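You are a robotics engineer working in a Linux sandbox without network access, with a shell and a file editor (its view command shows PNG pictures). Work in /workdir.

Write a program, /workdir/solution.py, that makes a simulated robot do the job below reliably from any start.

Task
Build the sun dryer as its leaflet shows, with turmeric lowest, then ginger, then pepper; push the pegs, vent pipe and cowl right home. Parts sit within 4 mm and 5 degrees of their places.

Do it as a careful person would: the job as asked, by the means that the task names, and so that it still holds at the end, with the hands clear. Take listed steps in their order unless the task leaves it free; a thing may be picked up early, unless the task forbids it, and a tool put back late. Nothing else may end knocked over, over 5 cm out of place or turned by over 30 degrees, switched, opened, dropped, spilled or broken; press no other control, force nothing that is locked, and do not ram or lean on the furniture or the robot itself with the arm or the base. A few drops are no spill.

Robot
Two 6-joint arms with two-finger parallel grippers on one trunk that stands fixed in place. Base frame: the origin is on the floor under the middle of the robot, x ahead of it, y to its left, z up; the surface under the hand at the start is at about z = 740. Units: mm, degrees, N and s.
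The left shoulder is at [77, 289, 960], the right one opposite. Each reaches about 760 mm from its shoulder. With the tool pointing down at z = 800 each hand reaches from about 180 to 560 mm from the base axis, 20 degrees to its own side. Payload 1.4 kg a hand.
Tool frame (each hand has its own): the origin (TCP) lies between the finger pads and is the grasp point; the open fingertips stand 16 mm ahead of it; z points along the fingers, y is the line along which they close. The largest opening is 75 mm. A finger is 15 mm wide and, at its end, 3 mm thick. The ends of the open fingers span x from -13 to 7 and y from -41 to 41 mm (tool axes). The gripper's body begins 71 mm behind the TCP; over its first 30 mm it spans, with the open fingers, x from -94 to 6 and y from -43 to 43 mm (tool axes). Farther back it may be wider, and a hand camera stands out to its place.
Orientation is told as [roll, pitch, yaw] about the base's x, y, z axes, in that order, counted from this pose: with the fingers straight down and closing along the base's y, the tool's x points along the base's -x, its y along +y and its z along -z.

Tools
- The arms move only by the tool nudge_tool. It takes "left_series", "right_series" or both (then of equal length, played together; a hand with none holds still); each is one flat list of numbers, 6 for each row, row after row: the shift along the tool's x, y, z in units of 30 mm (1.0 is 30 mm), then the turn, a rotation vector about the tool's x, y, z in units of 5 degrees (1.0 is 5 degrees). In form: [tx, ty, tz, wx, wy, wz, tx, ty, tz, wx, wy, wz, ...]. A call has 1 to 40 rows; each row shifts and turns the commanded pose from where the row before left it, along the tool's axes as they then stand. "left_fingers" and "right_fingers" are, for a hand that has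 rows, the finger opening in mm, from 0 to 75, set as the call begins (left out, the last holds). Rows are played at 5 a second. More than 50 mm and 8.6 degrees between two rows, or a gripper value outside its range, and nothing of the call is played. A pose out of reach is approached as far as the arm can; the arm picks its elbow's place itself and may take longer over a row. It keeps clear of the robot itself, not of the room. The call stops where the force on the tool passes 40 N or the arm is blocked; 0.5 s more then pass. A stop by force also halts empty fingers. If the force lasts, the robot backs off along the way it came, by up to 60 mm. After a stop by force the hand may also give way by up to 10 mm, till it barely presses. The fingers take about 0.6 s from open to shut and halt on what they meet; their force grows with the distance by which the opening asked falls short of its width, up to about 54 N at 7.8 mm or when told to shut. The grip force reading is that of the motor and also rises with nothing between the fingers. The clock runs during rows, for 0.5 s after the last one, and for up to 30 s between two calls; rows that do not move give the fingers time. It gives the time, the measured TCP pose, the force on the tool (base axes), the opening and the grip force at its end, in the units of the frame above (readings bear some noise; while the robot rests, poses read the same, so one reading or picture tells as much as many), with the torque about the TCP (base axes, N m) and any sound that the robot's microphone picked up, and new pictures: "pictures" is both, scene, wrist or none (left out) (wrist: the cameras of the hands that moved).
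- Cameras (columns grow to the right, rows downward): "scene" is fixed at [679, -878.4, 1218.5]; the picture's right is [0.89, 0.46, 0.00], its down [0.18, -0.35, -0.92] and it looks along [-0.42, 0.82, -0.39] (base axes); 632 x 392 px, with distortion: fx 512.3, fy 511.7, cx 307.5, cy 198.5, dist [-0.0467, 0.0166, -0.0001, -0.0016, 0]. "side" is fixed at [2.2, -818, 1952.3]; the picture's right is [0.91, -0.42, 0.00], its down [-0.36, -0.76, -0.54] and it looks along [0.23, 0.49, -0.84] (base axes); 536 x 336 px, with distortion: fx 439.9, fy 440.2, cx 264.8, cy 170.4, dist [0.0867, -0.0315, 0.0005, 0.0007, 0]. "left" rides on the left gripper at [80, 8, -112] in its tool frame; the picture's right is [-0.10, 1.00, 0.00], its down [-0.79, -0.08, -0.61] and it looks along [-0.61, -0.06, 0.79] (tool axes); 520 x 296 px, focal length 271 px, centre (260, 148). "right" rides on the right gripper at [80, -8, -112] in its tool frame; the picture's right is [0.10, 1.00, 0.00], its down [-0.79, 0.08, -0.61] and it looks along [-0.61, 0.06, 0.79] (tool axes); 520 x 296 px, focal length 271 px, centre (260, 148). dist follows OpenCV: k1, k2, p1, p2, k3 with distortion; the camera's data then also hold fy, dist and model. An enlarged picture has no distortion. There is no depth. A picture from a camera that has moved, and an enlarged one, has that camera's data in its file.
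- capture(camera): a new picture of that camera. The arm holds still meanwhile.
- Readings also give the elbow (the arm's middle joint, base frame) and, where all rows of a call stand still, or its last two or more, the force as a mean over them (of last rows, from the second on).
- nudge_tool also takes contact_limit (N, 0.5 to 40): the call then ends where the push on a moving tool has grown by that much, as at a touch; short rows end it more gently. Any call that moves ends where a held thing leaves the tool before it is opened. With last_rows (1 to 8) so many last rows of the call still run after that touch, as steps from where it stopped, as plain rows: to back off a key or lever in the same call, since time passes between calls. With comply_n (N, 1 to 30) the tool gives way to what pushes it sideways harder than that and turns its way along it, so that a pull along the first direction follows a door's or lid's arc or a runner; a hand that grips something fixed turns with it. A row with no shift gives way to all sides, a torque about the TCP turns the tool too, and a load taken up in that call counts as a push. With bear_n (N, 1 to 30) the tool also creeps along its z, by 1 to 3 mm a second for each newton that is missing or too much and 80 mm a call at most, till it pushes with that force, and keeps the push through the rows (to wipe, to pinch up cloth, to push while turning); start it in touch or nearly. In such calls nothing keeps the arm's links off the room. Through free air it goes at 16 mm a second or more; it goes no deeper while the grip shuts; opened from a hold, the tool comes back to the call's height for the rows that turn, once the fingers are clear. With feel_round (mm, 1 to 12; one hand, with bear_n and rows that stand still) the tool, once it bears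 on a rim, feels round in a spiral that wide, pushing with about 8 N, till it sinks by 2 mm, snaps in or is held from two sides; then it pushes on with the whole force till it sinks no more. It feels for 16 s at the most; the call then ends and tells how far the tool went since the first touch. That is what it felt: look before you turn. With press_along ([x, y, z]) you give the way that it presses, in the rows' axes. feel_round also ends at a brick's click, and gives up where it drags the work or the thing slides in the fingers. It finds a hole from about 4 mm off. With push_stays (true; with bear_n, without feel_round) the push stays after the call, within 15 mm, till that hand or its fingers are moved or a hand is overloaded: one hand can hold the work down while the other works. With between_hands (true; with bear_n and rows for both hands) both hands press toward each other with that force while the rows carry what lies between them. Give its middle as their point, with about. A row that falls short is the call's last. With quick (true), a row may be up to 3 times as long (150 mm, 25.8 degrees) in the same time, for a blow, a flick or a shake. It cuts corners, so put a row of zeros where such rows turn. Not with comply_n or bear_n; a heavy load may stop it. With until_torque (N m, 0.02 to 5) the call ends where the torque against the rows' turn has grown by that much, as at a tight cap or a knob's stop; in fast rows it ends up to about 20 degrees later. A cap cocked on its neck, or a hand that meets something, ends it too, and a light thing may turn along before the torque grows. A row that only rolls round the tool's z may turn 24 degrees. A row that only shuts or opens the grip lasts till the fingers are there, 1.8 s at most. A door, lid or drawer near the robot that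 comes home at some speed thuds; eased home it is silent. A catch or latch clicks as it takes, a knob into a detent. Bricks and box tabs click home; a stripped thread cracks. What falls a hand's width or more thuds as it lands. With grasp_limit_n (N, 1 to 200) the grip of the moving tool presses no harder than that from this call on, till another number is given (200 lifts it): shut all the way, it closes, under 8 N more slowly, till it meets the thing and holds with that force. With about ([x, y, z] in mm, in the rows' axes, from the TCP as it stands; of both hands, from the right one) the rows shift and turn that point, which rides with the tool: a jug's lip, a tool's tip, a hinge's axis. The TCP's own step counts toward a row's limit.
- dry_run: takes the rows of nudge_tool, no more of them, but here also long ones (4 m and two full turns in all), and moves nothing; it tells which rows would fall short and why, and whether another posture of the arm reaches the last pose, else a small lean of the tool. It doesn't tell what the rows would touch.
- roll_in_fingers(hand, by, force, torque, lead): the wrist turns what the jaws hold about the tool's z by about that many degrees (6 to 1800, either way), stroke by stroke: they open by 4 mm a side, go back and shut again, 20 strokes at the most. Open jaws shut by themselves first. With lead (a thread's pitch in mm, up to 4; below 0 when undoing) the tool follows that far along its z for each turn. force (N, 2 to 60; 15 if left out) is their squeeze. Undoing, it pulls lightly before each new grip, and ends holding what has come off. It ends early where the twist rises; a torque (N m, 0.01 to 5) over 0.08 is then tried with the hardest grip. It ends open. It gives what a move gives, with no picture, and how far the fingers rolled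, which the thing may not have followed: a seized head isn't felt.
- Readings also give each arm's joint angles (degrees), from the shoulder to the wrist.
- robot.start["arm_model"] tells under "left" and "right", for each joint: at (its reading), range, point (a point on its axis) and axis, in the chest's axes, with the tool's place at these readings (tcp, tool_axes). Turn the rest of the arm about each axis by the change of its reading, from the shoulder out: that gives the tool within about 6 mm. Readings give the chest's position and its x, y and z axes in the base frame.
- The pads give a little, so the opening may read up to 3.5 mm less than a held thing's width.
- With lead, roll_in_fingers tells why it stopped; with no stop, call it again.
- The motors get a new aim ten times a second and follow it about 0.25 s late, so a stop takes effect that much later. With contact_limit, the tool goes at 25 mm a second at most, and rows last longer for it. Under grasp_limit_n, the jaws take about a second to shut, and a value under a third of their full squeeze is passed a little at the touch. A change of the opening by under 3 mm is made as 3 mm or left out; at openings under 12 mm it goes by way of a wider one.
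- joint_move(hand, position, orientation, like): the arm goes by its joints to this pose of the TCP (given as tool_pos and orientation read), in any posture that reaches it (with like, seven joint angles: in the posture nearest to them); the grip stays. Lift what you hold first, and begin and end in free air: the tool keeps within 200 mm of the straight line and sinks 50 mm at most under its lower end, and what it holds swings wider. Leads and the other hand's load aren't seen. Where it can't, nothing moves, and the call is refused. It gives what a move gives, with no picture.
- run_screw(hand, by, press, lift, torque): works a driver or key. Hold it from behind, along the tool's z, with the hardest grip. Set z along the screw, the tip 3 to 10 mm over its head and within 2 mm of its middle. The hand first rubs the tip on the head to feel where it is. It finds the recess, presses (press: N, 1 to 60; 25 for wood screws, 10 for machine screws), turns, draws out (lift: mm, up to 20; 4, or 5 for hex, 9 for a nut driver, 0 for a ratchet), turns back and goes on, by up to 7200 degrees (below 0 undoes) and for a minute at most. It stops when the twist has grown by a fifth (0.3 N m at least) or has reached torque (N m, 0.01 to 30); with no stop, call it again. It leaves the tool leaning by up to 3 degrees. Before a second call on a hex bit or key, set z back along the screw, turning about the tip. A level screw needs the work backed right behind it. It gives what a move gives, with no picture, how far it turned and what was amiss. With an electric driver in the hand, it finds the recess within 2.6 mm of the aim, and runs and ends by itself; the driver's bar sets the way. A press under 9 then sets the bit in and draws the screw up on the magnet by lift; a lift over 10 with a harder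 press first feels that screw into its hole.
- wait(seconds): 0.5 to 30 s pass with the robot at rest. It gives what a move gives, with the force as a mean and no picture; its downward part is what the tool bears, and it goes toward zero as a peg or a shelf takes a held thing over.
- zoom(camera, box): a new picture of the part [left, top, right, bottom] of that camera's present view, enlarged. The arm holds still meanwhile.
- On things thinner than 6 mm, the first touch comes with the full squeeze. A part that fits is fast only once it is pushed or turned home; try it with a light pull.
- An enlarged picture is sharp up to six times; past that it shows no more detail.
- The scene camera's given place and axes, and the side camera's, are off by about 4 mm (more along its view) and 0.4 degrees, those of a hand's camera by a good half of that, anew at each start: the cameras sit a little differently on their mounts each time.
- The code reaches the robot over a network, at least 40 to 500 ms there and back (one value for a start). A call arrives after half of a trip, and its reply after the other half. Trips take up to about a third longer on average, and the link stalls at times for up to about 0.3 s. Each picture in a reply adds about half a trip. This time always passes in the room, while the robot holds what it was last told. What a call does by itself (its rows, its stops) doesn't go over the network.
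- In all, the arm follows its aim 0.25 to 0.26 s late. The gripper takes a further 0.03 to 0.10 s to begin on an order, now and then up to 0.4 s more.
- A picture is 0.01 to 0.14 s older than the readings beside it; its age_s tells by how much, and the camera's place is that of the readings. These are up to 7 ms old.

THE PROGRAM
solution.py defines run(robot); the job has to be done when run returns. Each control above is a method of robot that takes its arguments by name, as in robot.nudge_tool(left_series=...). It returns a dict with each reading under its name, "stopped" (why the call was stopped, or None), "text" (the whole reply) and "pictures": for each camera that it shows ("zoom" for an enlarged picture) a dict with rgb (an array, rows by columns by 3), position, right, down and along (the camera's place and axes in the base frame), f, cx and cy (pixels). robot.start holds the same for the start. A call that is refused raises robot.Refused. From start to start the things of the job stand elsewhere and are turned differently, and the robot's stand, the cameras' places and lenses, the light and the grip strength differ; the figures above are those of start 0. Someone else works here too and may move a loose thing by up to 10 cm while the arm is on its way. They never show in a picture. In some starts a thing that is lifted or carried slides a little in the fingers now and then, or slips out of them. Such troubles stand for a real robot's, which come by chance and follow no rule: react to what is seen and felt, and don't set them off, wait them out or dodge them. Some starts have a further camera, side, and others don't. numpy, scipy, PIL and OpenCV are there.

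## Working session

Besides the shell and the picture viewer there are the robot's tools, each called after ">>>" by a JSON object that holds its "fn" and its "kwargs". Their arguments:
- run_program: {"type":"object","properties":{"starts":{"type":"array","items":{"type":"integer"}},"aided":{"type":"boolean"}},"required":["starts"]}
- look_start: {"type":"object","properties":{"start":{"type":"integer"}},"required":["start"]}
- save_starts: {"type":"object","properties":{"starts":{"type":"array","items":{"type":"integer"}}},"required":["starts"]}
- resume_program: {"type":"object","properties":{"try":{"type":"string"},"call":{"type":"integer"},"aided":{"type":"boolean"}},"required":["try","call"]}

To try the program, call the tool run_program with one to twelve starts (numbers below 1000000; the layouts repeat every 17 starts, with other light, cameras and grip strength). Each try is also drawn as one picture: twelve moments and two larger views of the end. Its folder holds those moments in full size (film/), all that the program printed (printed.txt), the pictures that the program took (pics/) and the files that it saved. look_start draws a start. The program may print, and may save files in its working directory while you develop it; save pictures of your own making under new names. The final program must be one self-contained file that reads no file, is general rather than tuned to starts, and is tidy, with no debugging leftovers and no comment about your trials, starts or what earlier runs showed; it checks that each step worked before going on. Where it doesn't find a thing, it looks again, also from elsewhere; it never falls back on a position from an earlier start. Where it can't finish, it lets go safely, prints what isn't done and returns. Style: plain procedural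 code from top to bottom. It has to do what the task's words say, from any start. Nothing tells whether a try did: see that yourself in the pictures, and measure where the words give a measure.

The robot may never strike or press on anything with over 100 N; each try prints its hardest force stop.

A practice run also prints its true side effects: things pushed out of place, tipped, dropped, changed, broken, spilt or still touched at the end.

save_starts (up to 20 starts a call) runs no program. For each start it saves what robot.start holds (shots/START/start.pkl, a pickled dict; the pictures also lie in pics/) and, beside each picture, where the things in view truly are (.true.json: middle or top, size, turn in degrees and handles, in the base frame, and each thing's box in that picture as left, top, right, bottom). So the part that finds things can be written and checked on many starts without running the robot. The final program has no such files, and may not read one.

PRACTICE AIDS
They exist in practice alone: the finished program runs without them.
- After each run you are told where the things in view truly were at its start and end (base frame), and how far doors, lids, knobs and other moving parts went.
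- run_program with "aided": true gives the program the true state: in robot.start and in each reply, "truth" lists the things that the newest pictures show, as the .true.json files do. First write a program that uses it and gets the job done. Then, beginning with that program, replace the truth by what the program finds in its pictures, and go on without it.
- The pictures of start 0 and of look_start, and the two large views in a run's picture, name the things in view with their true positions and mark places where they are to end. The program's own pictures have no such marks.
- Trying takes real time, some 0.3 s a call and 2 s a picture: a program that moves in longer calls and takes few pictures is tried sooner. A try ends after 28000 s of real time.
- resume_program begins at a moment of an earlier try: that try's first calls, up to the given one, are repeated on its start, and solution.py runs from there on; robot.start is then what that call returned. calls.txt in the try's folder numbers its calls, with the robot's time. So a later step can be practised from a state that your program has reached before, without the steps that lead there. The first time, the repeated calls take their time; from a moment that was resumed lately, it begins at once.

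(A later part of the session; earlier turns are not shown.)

```bash
cd /workdir; cat src/90_job.py; cat src/65_sites.py
```

```text
# ---------------------------------------------------------------- the job

SURVEY = np.array([[-10, -5, 85, 78, 105, -100], [15, -5, 90, 75, 115, -90], [40, -10, 95, 70, 120, -100],
                   [60, 20, 75, 60, 110, -100], [45, 35, 55, 70, 110, -100], [25, 5, 85, 75, 90, 0],
                   [35, 10, 80, 70, 75, 90]], float)  # joint angles that hold a hand's camera high over the bench
OVER_BENCH, OVER_BACK = (0, 900, -900, 900, 0, TABLE + 175, 0), (580, 900, -900, 900, 0, TABLE + 275, 0)
BY_SIZE = ('base', 'holder', 'roof') + SIDES + PANELS + TRAYS + ('leaflet', 'pipe', 'cowl') + PEGS
MOST_SETBACKS, MOST_TRIES = 14, 10
TROUBLES = (Setback, ValueError, LookupError, ArithmeticError, cv2.error)  # a fit or plan that breaks down is a setback too


def survey_pictures(scatter):
    """Pictures of the whole bench from high above; scatter (degrees) gives other viewpoints."""
    park_both()
    pictures = [snapshot('scene')]
    for hand in HANDS:
        poses = SURVEY + RNG.uniform(-scatter, scatter, SURVEY.shape) * (1.5, 0.7, 0.7, 0.7, 1, 2)
        for q in poses[clearance(hand, poses, gripper_balls(12), obstacles(hand)) > 25]:
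            path = path_to(hand, q, 12)
            if path:
                travel(hand, path, 12)
                pictures.append(snapshot(hand))
        park(hand)
    return pictures


def close_pictures(name):
    """Pictures from several sides of the place where a thing was last known."""
    x, y, _ = outline(name).mean(0)
    hand, pictures = HANDS[int(y < 0)], []
    for _ in range(4):
        if go_to_view(hand, box(x - 80, x + 80, y - 80, y + 80, TABLE + 20, TABLE + 120), [], (280, 450)):
            pictures.append(snapshot(hand))
            study(pictures[-1], W['things'])
    park(hand)
    return pictures


def find_rack(pictures):
    """Finds the holder with the four boards that stand in it at the start."""
    if find('rack', pictures):
        W['nodes']['holder'] = W['nodes'].pop('rack')
        W['things'][-1:] = ['holder', *IN_HOLDER]
        for name, T in IN_HOLDER.items():
            put(name, 'holder', T, spread((0.5, 0.5, 0.2), 0.3) + level_spread(name, T, 1.0, 0.3))


def still_there(pictures, name):
    """Whether pictures show a thing where it was, or show too little of that place to tell."""
    now = dict(state=dict(W['state']))
    loosen(name, level_spread(name, pose(name), *((0.7, 0.5) if name in W['seated'] else (2, 1.5))))
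    shown = by_sight(pictures, name)[0][:4]
    match = study_stored(shown, name)
    log('   still', name, len(shown), match)  # DEV
    revisit(now)
    return len(shown) < 2 or match > (POOR_MATCH if name in W['done'] else FAIR_MATCH)


def seek_again(name, pictures):
    """Searches for a part that was lost. One that was built in and lies nowhere else is only hidden in the dryer."""
    slots = [site for site in slots_for(name) if apart(site['pose'], pose(name))[0] < 200]
    pictures = close_pictures(name) + pictures
    note_seek(name, pictures)  # DEV
    found = find(name, pictures, [site['pose'] for site in slots])
    slots = [site for site in slots if found and np.less(misfit(name, site['pose']), (5, 15 if name in PEGS else 6)).all()]
    if not found and name in W['done']:
        W['things'].append(name)
        return
    W['seated'].pop(name, None)
    for site in slots[:1]:
        put(name, site['frame'], inv(pose(site['frame'])) @ pose(name), without_spin(name, spread(0.8, 0.8)))
        if 'home' in site:
            W['seated'][name] = site['home']
    if name not in W['seated']:
        W['done'].discard(name)
        W['pushed'].discard(name)


def seek(name, pictures):
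    if name in W['homes']:
        seek_again(name, pictures)
    elif name == 'holder' and name not in W['nodes']:
        find_rack(pictures)
    elif name not in IN_HOLDER or 'holder' in W['nodes']:
        find(name, pictures)


def survey(needed):
    """Looks over the bench, checks what is known and finds what isn't. It looks again from elsewhere for what is needed."""
    pictures = []
    for scatter in (6 * bool(W['setbacks']), 12, 20):
        new = survey_pictures(scatter)
        pictures = new + pictures[:16]
        for name in BY_SIZE:
            if name in W['things'] and not still_there(new, name):
                lose(name)
            if name not in W['things']:
                seek(name, pictures)
        name_trays(new)
        if all(name in W['things'] for name in needed):
            still_there(new, 'shelf')
            note_bench(pictures)
            W['unseen'] += [OVER_BACK] * ('leaflet' not in W['things'])
            note_survey(pictures)  # DEV
            return
    raise Setback('not found: ' + ', '.join(name for name in needed if name not in W['things']))


def set_aside(hand, name):
    """Puts a held part back where it came from or, failing that, on a free place."""
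    tried = []
    for _ in range(4):
        sites = [W['grip']['source']] + sorted(stopover_sites(name, 4000), key=lambda site: site['cost'])[:300]
        site = next((site for site in sites if all(apart(site['pose'], T)[0] > 30 for T in tried)
                     and (site['frame'] or 'shelf') in W['things'] and like_pose(hand, name, site) is not None), None)
        if site is None:
            break
        tried.append(site['pose'])
        try:
            return put_in(hand, name, site)
        except Setback as problem:
            log('  SETBACK aside', problem)  # DEV
            if not W['held'][hand] or W['state'][hand]['gap'] < 1.5:
                return None
    for _ in range(12):
        lower = shift(z=-min(25, outline(name)[:, 2].min() - TABLE + 3)) @ pose(hand)
        if not joint_room(hand, joints_for(hand, lower)) > 0 or not glide(hand, lower, 4, contact_limit=8):
            break
    relax(hand)
    return set_fingers(hand, W['grip']['openings'])


def free_hands():
    """Leaves both hands empty and clear of the work, whatever state a step was left in."""
    for hand in HANDS:
        name = W['held'][hand]
        if name and W['state'][hand]['gap'] > 1.5:
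            set_aside(hand, name)
        if W['held'][hand]:
            put(name, None, pose(name), np.eye(6))
            W['held'][hand] = None
            lose(name)
        if pose(hand)[2, 3] < TABLE + 260:
            relax(hand)
            balls, boxes = gripper_balls(W['state'][hand]['gap']), obstacles(hand)
            poses = np.array([shift(z=up) @ pose(hand) @ shift(z=-back) for up, back in ((40, 0), (25, 20), (0, 40), (20, 0))])
            gaps = np.minimum(clearance(hand, joints_for(hand, poses), balls, boxes), 12)
            if gaps.max() > -20:
                glide(hand, poses[gaps.argmax()], 6, contact_limit=20)


def move(name, plan):
    log('PLAN', name, plan['hand'], plan['costs'], plan['target']['frame'], tw(plan['poses']))  # DEV
    checkpoint(name)  # DEV
    W['grip'] = plan
    take(name, plan)
    put_in(plan['hand'], name, plan['target'])


def prepare():
    """Plans the steps. Small parts to which the growing dryer would bar the way are first moved to handier places."""
    steps = plan_steps()
    W['homes'] = {name: step['home'] for name, step in steps.items()}
    log('front', heading(W['homes']['back']), {name: round(step['cost']) for name, step in steps.items()})  # DEV
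    for name in PUSH_FITS:
        endings, later = steps[name]['endings'], steps[name]['boxes']
        if all(plan['costs'] > 40 for plan in direct_plans(name, site_of(name), endings, later)):
            plans = relays(name, site_of(name), boxes_for(name), endings, later)
            if plans:
                move(name, cheapest(plans))
    W['planned'] = True


def is_home(name):
    if name not in W['seated'] or (name in PUSH_FITS and name not in W['pushed']):
        return False
    mm, degrees = misfit(name, pose('base') @ W['homes'][name])
    log('  home?', name, mm, degrees)  # DEV
    return mm < (2.8 if name in TRAYS else 3.3) and (degrees < 4.2 or name in PEGS)


def advance(name):
    """Does the next thing that brings a part toward its home."""
    W['tries'][name] += 1
    if is_home(name):
        W['done'].add(name)
        for peg in PEGS if name in (PEGS[-1], STEPS[-1]) else ():
            inspect_peg(peg)
    elif name in PEGS and name in W['seated'] and misfit(name, pose('base') @ W['seated'][name])[0] < 24:
        pinch_home(name)
    else:
        move(name, choose_plan(name))


def steps_left():
    """The parts still to be worked on. One that is in the dryer but can't be got to sit better doesn't hold up the rest."""
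    return [name for name in STEPS if name not in W['done'] and (W['tries'][name] < MOST_TRIES or name not in W['seated'])]


def build():
    """Works through the steps. After a setback it frees the hands, looks over the bench and, if it hasn't begun, plans anew."""
    while steps_left():
        name = steps_left()[0]
        if W['tries'][name] >= MOST_TRIES:
            raise Setback(f'the {name} did not come to sit in its place')
        try:
            if W['upset'] or name not in W['things']:
                free_hands()
                survey(('base', name) if W['seated'] else ('base',) + STEPS)
                W.update(upset=False, planned=bool(W['seated']))
            elif not W['planned']:
                prepare()
            else:
                advance(name)
        except TROUBLES as problem:
            log('SETBACK', name, problem, '' if isinstance(problem, Setback) else 'CRASH ' + _tb.format_exc())  # DEV
            W.update(upset=True, setbacks=W['setbacks'] + 1)
            if W['setbacks'] > MOST_SETBACKS:
                raise


def run(robot):
    W['robot'] = robot
    W['robot'] = dev_start(robot)  # DEV
    start_filter(robot.start)
    W.update(things=['shelf'], unseen=[OVER_BENCH, OVER_BACK], homes={}, seated={}, pushed=set(), done=set(),
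             tries=dict.fromkeys(STEPS, 0), snaps=0, setbacks=0, upset=True, planned=False)
    for stint in (build, free_hands, park_both):
        try:
            stint()
        except TROUBLES as problem:
            log('SETBACK last', problem, '' if isinstance(problem, Setback) else 'CRASH ' + _tb.format_exc())  # DEV
            print('Stopped:', problem)
    left_over = [name for name in STEPS if name not in W['done']]
    print('Not done: ' + ', '.join(left_over) if left_over else 'The dryer is built.')
    dev_end()  # DEV
# ---------------------------------------------------------------- where things are taken and set

# The parts' places on the base, in the leaflet's order. The base is alike both ways round.
SEATS = {'side 1': shift(-80, 0, 20), 'side 2': turn('z', 180) @ shift(-80, 0, 20), 'back': shift(0, 58, 20),
         'turmeric': shift(z=50), 'ginger': shift(z=82), 'pepper': shift(z=114), 'pane': shift(0, -58, 20),
         'roof': shift(z=145), 'peg 1': shift(-88, 0, 164), 'peg 2': turn('z', 180) @ shift(-88, 0, 164),
         'pipe': shift(z=159), 'cowl': shift(z=203.2)}
STEPS = tuple(SEATS)
SIDES, PANELS, PEGS = ('side 1', 'side 2'), ('back', 'pane'), ('peg 1', 'peg 2')
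PUSH_FITS = PEGS + ('pipe', 'cowl')
# A part's way in, as offsets from its seat: where it is looked at, just before the mouth, just inside it, and on.
INTO_SLOT = [(0, 0, 30), (0, 0, 24), (0, 0, 11)]
INTO_GROOVES = [(0, 0, 135), (0, 0, 129), (0, 0, 115), (0, 0, 80), (0, 0, 40)]
WAYS_IN = {'side': INTO_SLOT, 'back': INTO_GROOVES, 'pane': INTO_GROOVES,
           'tray': [(0, -132, 3), (0, -124, 3), (0, -106, 3), (0, -92, 3), (0, -45, 3), (0, 0, 3)],
           'roof': [(0, 0, 45), (0, 0, 39), (0, 0, 24)], 'peg': [(-36, 0, 16), (-33, 0, 0.5), (-21, 0, 0.5)],
           'pipe': [(0, 0, 24), (0, 0, 18), (0, 0, 5)], 'cowl': [(0, 0, 20), (0, 0, 14), (0, 0, 3)]}
WAYS_OUT = {'tray': [(0, 0, 18), (0, -35, 18), (0, -70, 18)]}  # the empty hand's
RISE = [(0, 0, 18), (0, 0, 42)]


def bench_site(T):
    """A place on the bench, with the offsets that a hand passes with and without the thing; they avoid the shelf's edge."""
    out = np.clip(pose('shelf')[0, 3] + 45 - T[0, 3], 0, 40)
    return dict(frame=None, seat=T, pose=T, loaded=np.array([(out, 0, 44), (0, 0, 16)]),
                empty=np.add(RISE, [(0, 0, 0), (out, 0, 0)]), cost=0)


def holder_site(seat):
    return dict(bench_site(pose('holder') @ seat), frame='holder', seat=seat, loaded=np.array(INTO_SLOT, float))


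def seat_site(name, home, short=0):
    """A place in the dryer. A peg is let go some way short of its home, where the fingers are clear of the tenon."""
    T = pose('base') @ home @ shift(-short)
    return dict(frame='base', seat=home @ shift(-short), home=home, pose=T, cost=short / 4,
                loaded=np.add(WAYS_IN[KIND[name]], (short, 0, 0)) @ T[:3, :3].T,
                empty=np.array(WAYS_OUT.get(KIND[name], RISE)) @ T[:3, :3].T)


def site_of(name):
    """The site where a thing stands now."""
    if name in W['seated']:
        return dict(seat_site(name, W['seated'][name]), pose=pose(name))
    if W['nodes'][name]['parent'] == 'holder':
        return dict(holder_site(IN_HOLDER[name]), pose=pose(name))
    return bench_site(pose(name))


def is_taken(name, seat):
    return any(other != name and apart(seat, taken)[0] < 0.5 for other, taken in W['seated'].items())


def slots_for(name):
    """The sites in the dryer and in the holder where a part may be standing."""
    homes = [SEATS[panel] for panel in PANELS] if name in PANELS else [W['homes'][name]]
    shorts = range(0, 25, 6) if name in PEGS else (0,)
    sites = [seat_site(name, home, short) for home in homes if not is_taken(name, home) for short in shorts]
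    return sites + ([holder_site(IN_HOLDER[name])] if name in IN_HOLDER else [])


def target_sites(name, home):
    return [seat_site(name, home, short) for short in ((8, 14, 19) if name in PEGS else (0,))]


def stopover_sites(name, count):
    """Free places where a part can be set down to be taken anew."""
    if name in PANELS:
        return [holder_site(IN_HOLDER[name])] + [seat_site(name, SEATS[panel]) for panel in PANELS if not is_taken(name, SEATS[panel])]
    T = (shift(RNG.uniform(200, 580, count), RNG.uniform(-480, 480, count), TABLE) @ turn('z', RNG.uniform(0, 360, count))
         @ REST_POSES[KIND[name]][0])
    balls = load_balls(name, np.eye(4))
    centres = apply(T, balls[:, :3])
    on_bench = (centres[..., :2] @ W['bench'][:, :2].T + W['bench'][:, 2]).max((1, 2)) < -15
    boxes = [(np.eye(4), np.array(limits, float), 0.0) for limits in W['unseen']]
    boxes += [b for other in W['things'] if other != name for b in thing_boxes(other, pose(other))]
    gaps = np.where(on_bench, gaps_to(centres, balls[:, 3], boxes), 0)
    return [dict(bench_site(place), cost=(40 - gap) / 2) for place, gap in zip(T, gaps) if gap > 14]


def reach_at(hand, name, site, poses):
    """Joint angles along a site's ways for each like pose of the thing and each grasp, and the room they leave."""
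    offsets = np.vstack([np.zeros(3), site['empty'], site['loaded']])
    q = joints_for(hand, shift(*offsets.T)[:, None, None] @ (site['pose'] @ ALIKE[KIND[name]][:, None] @ poses))
    return q, joint_room(hand, q).min(0)


def rate_grasps(hand, name, site, grasps, boxes, least=0.8):
    """Cost, by like pose and grasp, of handling a thing at a site; infinite where it can't be done."""
    q, room = reach_at(hand, name, site, grasps['poses'])
    gaps = np.where(room > least + 0.7, 40.0, -99.0)
    for k, (width, opening) in itertools.product(range(len(q)), set(zip(grasps['widths'], grasps['openings']))):
        empty, alive = k <= len(site['empty']), (gaps > least) & (grasps['widths'] == width)
        gaps[alive] = np.minimum(gaps[alive], clearance(hand, q[k][alive], gripper_balls(opening if empty else width),
                                                        boxes + (thing_boxes(name, site['pose']) if empty else [])))
    costs = 50 / (np.maximum(room, 0) + 2) + 12 / (np.maximum(gaps - least, 0) + 1) + site['cost']
    return np.where(gaps > least, costs, np.inf)


def usable_grasps(hand, name, site, grasps, boxes):
    """Those grasps that serve at a site, the best first, with its cost added and turned to the best like pose."""
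    grasps = subset(grasps, reach_at(hand, name, site, grasps['poses'])[1].max(0) > 1.5)
    costs = rate_grasps(hand, name, site, grasps, boxes)
    grasps = dict(grasps, costs=grasps['costs'] + costs.min(0), poses=ALIKE[KIND[name]][costs.argmin(0)] @ grasps['poses'])
    return subset(grasps, np.argsort(grasps['costs'])[:np.isfinite(grasps['costs']).sum()])


def transfers(hand, name, grasps, source, boxes, target):
    """Plans for taking a thing at the source with some of the grasps, which all serve at the target."""
    grasps = usable_grasps(hand, name, source, grasps, boxes)
    return [dict(subset(grasps, k), hand=hand, source=source, target=target, approach=grasps['poses'][k], slant=0,
                 hover=source['empty'][0], lift=source['loaded'][::-1]) for k in range(min(4, len(grasps['costs'])))]


def edge_plans(name, endings, boxes):
    """Plans for a board that has fallen over: the fingers come at an edge along their own line, at a slant if need be."""
    plans, source, likes = [], holder_site(IN_HOLDER[name]), ALIKE[KIND[name]]
    if name in PANELS:
        likes = np.concatenate([likes, likes @ shift(z=124) @ turn('x', 180)])
    for (hand, grasps, target), like, slant in itertools.product(
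            endings + endings_at(name, [dict(source, cost=20)], boxes), likes, range(-32, 33, 8)):
        grasps = subset(grasps, grasps['widths'] < 20)
        approach, lift = like @ grasps['poses'] @ turn('x', slant), 45 + 2.5 * abs(slant)
        T = pose(name) @ approach
        q = joints_for(hand, np.array([T, T @ shift(z=-25), T @ shift(z=-45), shift(z=lift) @ T]))
        room = joint_room(hand, q).min(0)
        gaps = np.where(room > 1.5, 40.0, -99.0)
        balls = gripper_balls(grasps['openings'].max(initial=0) + abs(slant) / 2)
        for k in range(len(q)):
            own = thing_boxes(name, pose(name)) * (k < 3)
            gaps[gaps > 1] = np.minimum(gaps[gaps > 1], clearance(hand, q[k][gaps > 1], balls, boxes[hand] + own))
        plans += [dict(subset(grasps, k), hand=hand, source=source, target=target, approach=approach[k], slant=abs(slant),
                       hover=-25 * T[k, :3, 2], lift=[(0, 0, lift / 3), (0, 0, lift)],
                       costs=grasps['costs'][k] + 50 / room[k] + 12 / gaps[k] + abs(slant) / 2 + 10 * (like[2, 2] < 0))
                  for k in np.flatnonzero(gaps > 1)]
    return plans


def best_reach(hand, name, grasps, places):
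    """For each of many poses of a thing, the most joint room that one of the grasps leaves above it."""
    poses = (ALIKE[KIND[name]][:, None] @ grasps['poses'][:40]).reshape(-1, 4, 4)
    poses = RNG.permutation(poses[(places[0] @ poses)[:, 2, 2] < -0.3])[:40]
    return joint_room(hand, joints_for(hand, shift(z=25) @ places[:, None] @ poses)).max(1, initial=-99)


def relays(name, source, boxes, endings, later):
    """Plans for bringing a thing to a stopover from which, among the later boxes, an ending (hand, grasps, target) can be had."""
    starts = {hand: usable_grasps(hand, name, source, GRASPS[KIND[name]], boxes[hand]) for hand in HANDS}
    stops = [stop for stop in stopover_sites(name, 4000)[:400] if apart(stop['pose'], source['pose'])[0] > 5]
    if not stops or not endings:
        return []
    places = np.array([stop['pose'] for stop in stops])
    reach = np.minimum(np.max([best_reach(hand, name, starts[hand], places) for hand in HANDS], 0),
                       np.max([best_reach(hand, name, grasps, places) for hand, grasps, _ in endings], 0))
    plans = []
    for k in np.argsort([stop['cost'] for stop in stops] - np.minimum(reach, 20))[:60]:
        firsts = [plan for hand in HANDS for plan in transfers(
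            hand, name, usable_grasps(hand, name, stops[k], subset(starts[hand], slice(150)), boxes[hand]),
            source, boxes[hand], stops[k])]
        onward = [plan['costs'] for hand, grasps, target in (endings if firsts else [])
                  for plan in transfers(hand, name, subset(grasps, slice(150)), stops[k], later[hand], target)]
        plans += [dict(plan, costs=plan['costs'] + min(onward)) for plan in (firsts if onward else [])]
        if len(plans) > 24:
            break
    return plans


def endings_at(name, targets, boxes):
    endings = [(hand, usable_grasps(hand, name, target, GRASPS[KIND[name]], boxes[hand]), target)
               for hand in HANDS for target in targets]
    return [ending for ending in endings if len(ending[1]['costs'])]


def direct_plans(name, source, endings, boxes):
    return [plan for hand, grasps, target in endings for plan in transfers(hand, name, grasps, source, boxes[hand], target)]


def cheapest(plans):
    """The best of some plans; after setbacks, chance has a growing share in the choice."""
    if not plans:
        raise Setback('no grasp was found that serves both where it lies and where it goes')
    return min(plans, key=lambda plan: plan['costs'] * RNG.uniform(1, 1 + 0.1 * W['setbacks']))


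def boxes_for(name):
    return {hand: obstacles(hand, [name], False) for hand in HANDS}


def choose_plan(name):
    """The hand and grasp with which to take a part: straight to its seat if that can be done, else to a stopover."""
    source, boxes = site_of(name), boxes_for(name)
    endings = endings_at(name, target_sites(name, W['homes'][name]), boxes)
    plans = direct_plans(name, source, endings, boxes) or relays(name, source, boxes, endings, boxes)
    return cheapest(plans or (edge_plans(name, endings, boxes) if name in IN_HOLDER and not source['frame'] else []))


def rehearse(degrees):
    """Goes through the steps in thought, with the dryer turned on its base and the farther side set first.

    Gives for each step the part's home, what will be in the way, the endings and the cost."""
    kept, steps = {key: W[key].copy() for key in ('x', 'P', 'nodes', 'seated')}, {}
    homes = {name: turn('z', degrees) @ seat for name, seat in SEATS.items()}
    homes.update(zip(SIDES, sorted([SEATS[side] for side in SIDES], key=lambda seat: -(pose('base') @ seat)[0, 3])))
    for name, home in homes.items():
        boxes = boxes_for(name)
        endings = endings_at(name, target_sites(name, home), boxes)
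        detour = (1000 if name == 'pane' else 60) + min([grasps['costs'][0] for _, grasps, _ in endings], default=5000)
        cost = min([plan['costs'] for plan in direct_plans(name, site_of(name), endings, boxes)], default=detour)
        steps[name] = dict(home=home, boxes=boxes, endings=endings, cost=cost)
        W['seated'][name] = home
        put(name, 'base', home, np.eye(6))
    W.update(kept)
    return steps


def plan_steps():
    """Chooses which way the dryer is to face and which peg goes where."""
    rehearsals, steps = [rehearse(0), rehearse(180)], {}
    for names in (PEGS, [name for name in STEPS if name not in PEGS]):
        best = np.argmin([sum(rehearsal[name]['cost'] for name in names) for rehearsal in rehearsals])
        steps.update({name: rehearsals[best][name] for name in names})
    return steps


def finger_depth(poses, x, y, z):
    """How far the deepest of some points on a plane lies inside a finger's outline, for each tool pose."""
    points = apply(inv(poses), np.array(list(itertools.product([x], np.linspace(*y, 7), np.linspace(*z, 7)))))
    across, along = points[..., 0], points[..., 2]
    return np.minimum(np.minimum(16 - along, 7 - across), 0.8 * (across + 5) + 0.6 * (16 - along)).max(1)


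def pinch_poses(count):
    """Tool poses in a peg's seat with one finger behind its head and the other on the tenon, beside its tip; and their costs."""
    lean, tilt, yaw, y, z = RNG.uniform((-75, -14, -20, -10, -4), (75, 14, 20, 10, 10), (count, 5)).T
    poses = (shift(-1, y, z) @ turn('z', yaw) @ turn('y', tilt) @ turn('x', lean) @ turn('z', RNG.choice((-90, 90), count))
             @ DOWN @ shift(z=-16))
    above_roof = apply(poses, box(-5, 7, -24, 24, 16, 16))[..., 2].min(1) + 7
    margins = np.min([finger_depth(poses, -18, (-7, 7), (-7, 7)) - 2, finger_depth(poses, 16, (-18, 18), (-7, 11.5)) - 2, above_roof]
                     + [-finger_depth(poses, x, (-3.5, 3.5), (-3.5, 3.5)) for x in (16, 26)], 0)
    keep = margins > 1.5
    return poses[keep], (np.hypot(tilt, yaw) / 6 + np.abs(lean) / 60 + 10 / np.clip(margins, 1, 3))[keep]
```

```bash
cd /workdir; ls dev | tr '\n' ' '; echo; ls pics | head -40; ls runs/046_start273 | tr '\n' ' '; echo; cat runs/046_start273/printed.txt | head; grep -n -i 'peg' runs/046_start273/log.txt | grep -v ' fit ' | cut -c1-220 | head -60
```

```text
__pycache__ drop.py ed.py empty.py explore.py few.py fitgeo.py g.sh geom.py hooks.py kin.py moved.py pm.py prog.py run1.py run2.py run3.py run4.py sum.sh t_cal.py t_cand.py t_cowl.py t_disp.py t_edge.py t_fall.py t_far.py t_find.py t_flat.py t_flat2.py t_geo.py t_peg.py t_pinch.py t_pipe.py t_plan.py t_plan2.py t_side.py t_slab.py t_snap.py t_stiff.py t_survey.py t_v.py t_way.py t_x.py tools.py x.py xlib.py 
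calls.txt ck_0034_peg2.pkl ck_0057_hoverpeg2.pkl ck_0069_pipe.pkl ck_0097_hoverpipe.pkl ck_0111_side1.pkl ck_0138_hoverside1.pkl ck_0153_side2.pkl ck_0179_hoverside2.pkl ck_0195_back.pkl ck_0219_hoverback.pkl ck_0240_turmeric.pkl ck_0267_hoverturmeric.pkl ck_0290_ginger.pkl ck_0315_hoverginger.pkl ck_0335_pepper.pkl ck_0358_hoverpepper.pkl ck_0381_pane.pkl ck_0415_hoverpane.pkl ck_0434_roof.pkl ck_0458_hoverroof.pkl ck_0473_peg1.pkl ck_0501_hoverpeg1.pkl ck_0523_pinchpeg1.pkl ck_0533_peg2.pkl ck_0557_hoverpeg2.pkl ck_0576_pinchpeg2.pkl ck_0594_pipe.pkl ck_0621_hoverpipe.pkl ck_0643_cowl.pkl ck_0672_hovercowl.pkl ck_0705_end.pkl film film.png log.txt pics printed.txt snap solution.py survey_done.pkl 
The dryer is built.
setbacks 0 cpu 49
185:   candidate peg 1 [276.65  30.24 746.99  -0.     0.    11.  ] 0.90 317.78
190:   candidate peg 1 [ 286.55   33.42  747.      0.     -0.   -155.25] 0.58 304.94
198:   candidate peg 2 [ 313.75 -120.7   747.     -0.      0.   -176.39] 0.90 247.13
203:   candidate peg 2 [ 302.5  -121.31  747.      0.     -0.      5.79] 0.49 255.90
211:front 180.00 {'peg 1': 24, 'peg 2': 40, 'side 1': 7, 'side 2': 6, 'back': 10, 'turmeric': 15, 'ginger': 17, 'pepper': 21, 'pane': 24, 'roof': 13, 'pipe': 64, 'cowl': 7}
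212:PLAN peg 2 right 33.71 None [ -10.     -0.     14.5  -180.01    0.      0.  ]
213:== checkpoint peg 2 call 34 cpu 17 wall 109
248:  place peg 2 [0.85 0.99] (np.float64(0.11904698105013459), np.float64(0.1743669742460469))
249:    truth peg 2 in base [-95.89 142.17   7.21] est [-95.73 143.22   7.01] yaw -176.00 est -176.40 tilt 0 [740.0, 754.0] [47.0, 14.0, 14.0]
255:  place peg 2 [0.91] (np.float64(0.4361846601436819), np.float64(0.19092810805820085))
271:  grip peg 2 [0.85 0.96] slid [ 0.36  0.09 -0.66  1.16 -1.74  0.7 ]
279:  grip peg 2 [0.94 0.87] slid [ 0.56  0.12 -0.81  1.39 -1.9   0.67]
313:  grip peg 2 [0.94 0.87] slid [ 0.75  0.09 -1.06  1.44 -1.98  0.63]
315:    truth peg 2 in base [-36.82 147.52  51.07] est [-35.72 147.66  50.6 ] yaw -152.00 est -152.80 tilt 1 [783.0, 798.0] [47.0, 14.0, 14.0]
316:== checkpoint hover peg 2 call 57 cpu 18 wall 159
335:  grip peg 2 [0.96 0.88] slid [ 0.66  0.07 -0.89  0.97 -1.67  0.49]
349:  result peg 2 [0.92 1.  ] (np.float64(0.43891200750247356), np.float64(0.3477559760661273))
350:    truth peg 2 in base [-36.93 147.51   7.18] est [-35.49 148.59   7.11] yaw -152.00 est -152.60 tilt 0 [740.0, 754.0] [47.0, 14.0, 14.0]
1842:PLAN peg 1 right 25.12 base [-10.     0.    13.     0.   180.01   0.  ]
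1843:== checkpoint peg 1 call 473 cpu 36 wall 942
1876:  place peg 1 [0.91 0.99] (np.float64(0.2530402566453862), np.float64(0.22466765263529329))
1877:    truth peg 1 in base [ 35.47 221.15   8.05] est [ 37.09 221.77   7.37] yaw 11.00 est 11.10 tilt 0 [740.0, 754.0] [47.0, 14.0, 14.0]
1885:  place peg 1 [0.94] (np.float64(0.3781756161547344), np.float64(0.16990657339805856))
1901:  grip peg 1 [0.9  0.93] slid [ 0.46 -0.24  0.45 -0.81 -0.06 -0.22]
1921:  grip peg 1 [0.94 0.82] slid [ 0.95 -0.33  0.19 -0.9  -0.66 -0.38]
1944:  grip peg 1 [0.94 0.77] slid [ 0.85 -0.38  0.24 -1.02 -0.78 -0.51]
1946:    truth peg 1 in base [-118.28    0.18  179.89] est [-118.26    1.57  180.14] yaw 69.00 est 69.40 tilt 1 [913.0, 927.0] [47.0, 14.0, 14.0]
1947:== checkpoint hover peg 1 call 501 cpu 37 wall 998
1980:  grip peg 1 [0.95 0.76] slid [ 0.95 -0.45  0.22 -1.28 -1.32 -0.7 ]
2003:  result peg 1 [0.82 0.76] (np.float64(0.22440423428847797), np.float64(0.8919542496706394))
2004:    truth peg 1 in base [-99.59  -1.03 163.86] est [-99.69   0.07 164.46] yaw 69.00 est 68.50 tilt 0 [897.0, 911.0] [47.0, 14.0, 14.0]
2035:== checkpoint pinch peg 1 call 523 cpu 38 wall 1035
2067:    truth peg 1 in base [-83.71  -0.55 163.93] est [-82.4    0.29 164.38] yaw 68.00 est 68.20 tilt 0 [897.0, 911.0] [47.0, 14.0, 14.0]
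2068:  home? peg 1 0.49 0.98
2069:PLAN peg 2 right 21.88 base [ -2.61  -0.    11.81 169.16  -0.   -61.57]
2070:== checkpoint peg 2 call 533 cpu 39 wall 1061
2102:  place peg 2 [0.92 0.99] (np.float64(0.21654343913261181), np.float64(0.16867006091255257))
2103:    truth peg 2 in base [-37.32 147.38   7.72] est [-36.22 148.3    7.26] yaw -152.00 est -152.80 tilt 0 [740.0, 754.0] [47.0, 14.0, 14.0]
2110:  place peg 2 [0.68] (np.float64(0.27412143593322164), np.float64(0.8699675330717273))
2134:  grip peg 2 [0.59 0.9 ] slid [-0.22 -0.01 -0.59  0.08 -0.8   0.43]
2159:  grip peg 2 [0.66 0.93] slid [ 0.42 -0.04 -0.77  0.06 -0.42 -0.38]
2184:  grip peg 2 [0.9  0.65] slid [ 0.52 -0.04 -0.56  0.08 -0.79 -0.39]
2186:    truth peg 2 in base [118.56  -0.49 178.08] est [119.41  -0.54 178.29] yaw -110.00 est -110.90 tilt 0 [911.0, 925.0] [47.0, 14.0, 14.0]
2187:== checkpoint hover peg 2 call 557 cpu 41 wall 1112
2215:  grip peg 2 [0.78 1.  ] slid [ 0.43  0.02 -0.46 -0.08 -0.63 -0.43]
2237:  result peg 2 [0.99 0.9 ] (np.float64(0.8112657400529188), np.float64(0.42854642749795))
2238:    truth peg 2 in base [ 97.19  -0.08 163.98] est [ 98.13  -0.29 164.37] yaw -111.00 est -110.60 tilt 0 [897.0, 911.0] [47.0, 14.0, 14.0]
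2267:== checkpoint pinch peg 2 call 576 cpu 42 wall 1151
2295:    truth peg 2 in base [ 83.22  -0.04 164.  ] est [ 84.17   0.26 164.6 ] yaw -111.00 est -110.60 tilt 0 [897.0, 911.0] [47.0, 14.0, 14.0]
2296:  home? peg 2 1.98 1.08
2316:  inspected peg 1 [0.95 0.8 ] 0.82
2317:    truth peg 1 in base [-84.45  -1.13 164.02] est [-82.84   0.16 164.44] yaw 68.00 est 68.50 tilt 0 [897.0, 911.0] [47.0, 14.0, 14.0]
2338:  inspected peg 2 [0.94 0.98] 0.43
2339:    truth peg 2 in base [ 83.27  -0.   163.97] est [ 84.37   0.14 164.52] yaw -111.00 est -110.10 tilt 0 [897.0, 911.0] [47.0, 14.0, 14.0]
2738:  inspected peg 1 [0.91 0.8 ] 0.94
2739:    truth peg 1 in base [-82.75   0.07 163.94] est [-83.01   0.22 164.41] yaw 68.00 est 68.50 tilt 0 [897.0, 911.0] [47.0, 14.0, 14.0]
2761:  inspected peg 2 [0.78 0.89] 1.35
2762:    truth peg 2 in base [ 84.03   0.64 164.06] est [ 84.35   0.04 164.7 ] yaw -111.00 est -109.50 tilt 0 [897.0, 911.0] [47.0, 14.0, 14.0]
2767:VERDICT side 1:0.6 side 2:1.0 back:1.2 turmeric:1.1 ginger:0.3 pepper:0.4 pane:0.4 roof:0.8 peg 1:0.5 peg 2:1.8 pipe:0.8 cowl:0.9
2768:OFFS {'side 1': [-0.4, 0.4, 0.1], 'side 2': [0.3, -1.0, -0.1], 'back': [0.9, -0.7, -0.2], 'turmeric': [-1.0, -0.5, -0.0], 'ginger': [-0.1, -0.3, -0.0], 'pepper': [-0.1, -0.3, -0.0], 'pane': [0.3, -0.3, 0.2], 'roof':
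```

View /workdir/runs/046_start273/film.png

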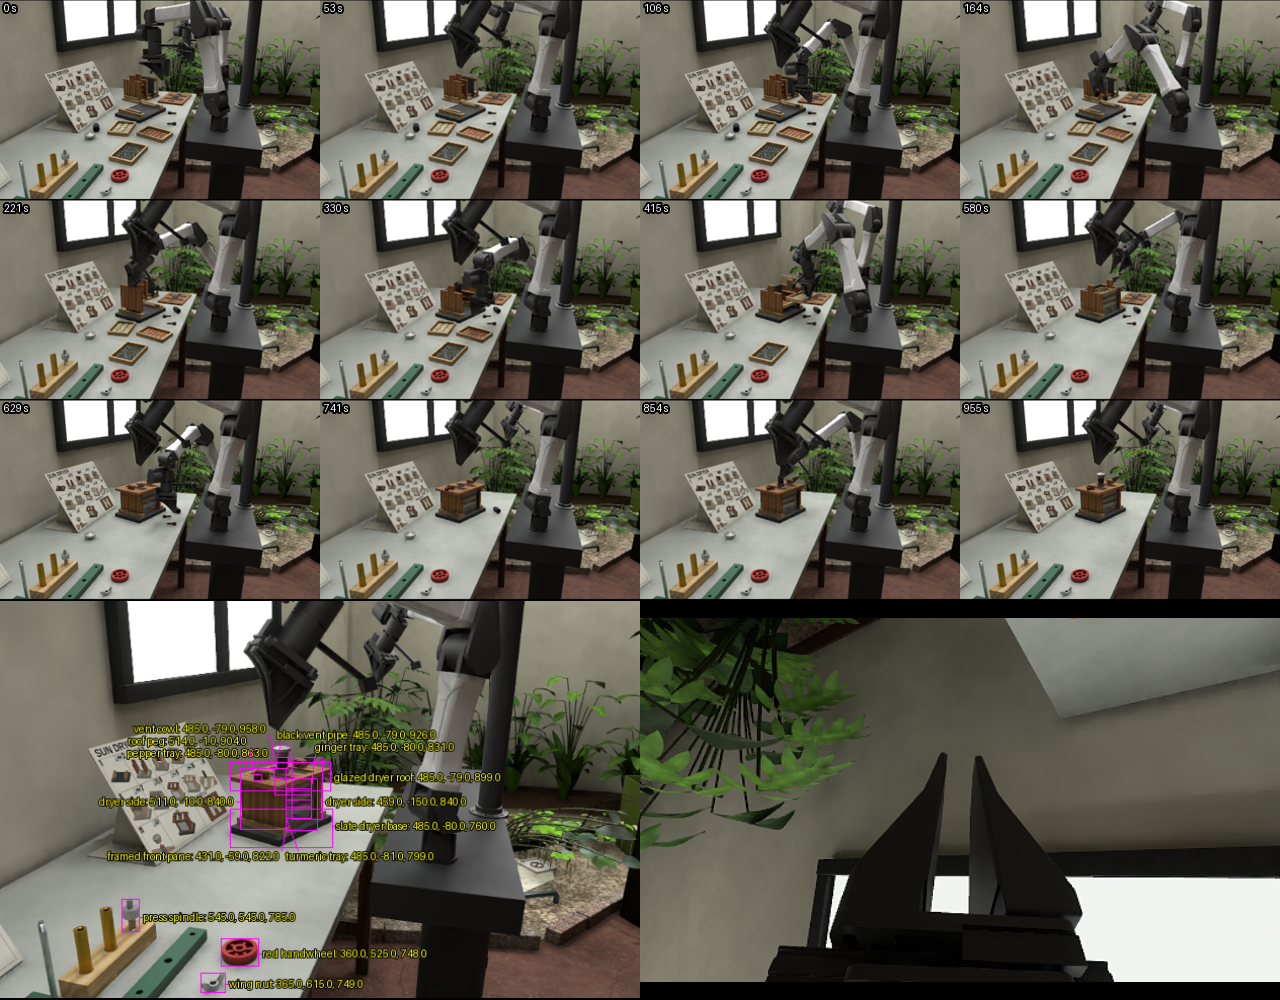

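```bash
cd /workdir; find . -iname '*leaf*' -not -path './shots/*' | head -20; ls runs | head -20; ls /tmp/*.png | head -40; cat dev/x.py
```

```text
002_start1
003_start0
004_start1
005_start0
006_start15
006_start6
006_start8
007_start15
007_start6
008_start0
009_start0
009_start10
009_start3
011_start14
011_start5
012_start14
013_start14
014_start15
014_start2
014_start5
/tmp/m.png
/tmp/m1.png
/tmp/m2.png
# fault injection: my own program opens its fingers early in a carry
DEV['drop']=set()
_travel=travel
def let_fall(name,hand,path):
    R=DEV['rng'];q=np.vstack([np.linspace(a,b,60) for a,b in zip(path,path[1:])]);P=tool_at(hand,q)[:,:3,3]
    d=np.r_[0,np.cumsum(np.linalg.norm(np.diff(P,axis=0),axis=1))];s=R.uniform(0,70)
    at=lambda x:np.array([q[min(np.searchsorted(d,v),len(q)-1)] for v in x])
    follow(hand,at(np.linspace(0,s,int(s/15)+2)));follow(hand,at(s+np.array([12,26,40])),W['state'][hand]['gap']+7);set_fingers(hand,0)
    log('DROPPED',name,s,outline(name)[:,2].min()-TABLE);raise Setback('let fall')
def travel(hand,path,gap=None):
    name=W['held'][hand]
    if name in DEV['drop']: DEV['drop'].discard(name);let_fall(name,hand,path)
    _travel(hand,path,gap)
def build():
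    DEV['rng']=np.random.default_rng(DEV['s']);W['unseen']=[OVER_BENCH,OVER_BACK];survey(('base',)+STEPS)
    W['homes']={n:s['home'] for n,s in plan_steps().items()};DEV['drop']=set(STEPS)
    L=[['pane','cowl','side 1','pipe'],['back','peg 1','side 1','cowl'],['side 1','pipe','pane','peg 2'],['side 2','cowl','back','pipe']][DEV['s']%4]
    for name in L:
        try: move(name,choose_plan(name))
        except Setback as p: log('SETBACK',name,p)
        free_hands();P=survey_pictures(0)
        if name not in W['things']:
            seek(name,P);log('FOUND',name,name in W['things']);log_truth(name)
            if name not in W['things']: c=pose(name)[:3,3];W['unseen'].append((c[0]-110,c[0]+110,c[1]-110,c[1]+110,0,TABLE+(150 if name in IN_HOLDER else 30),0))
_sp=site_pose
def site_pose(name,site):
    try: return _sp(name,site)
    except KeyError: return pose('base')@site['seat']
```

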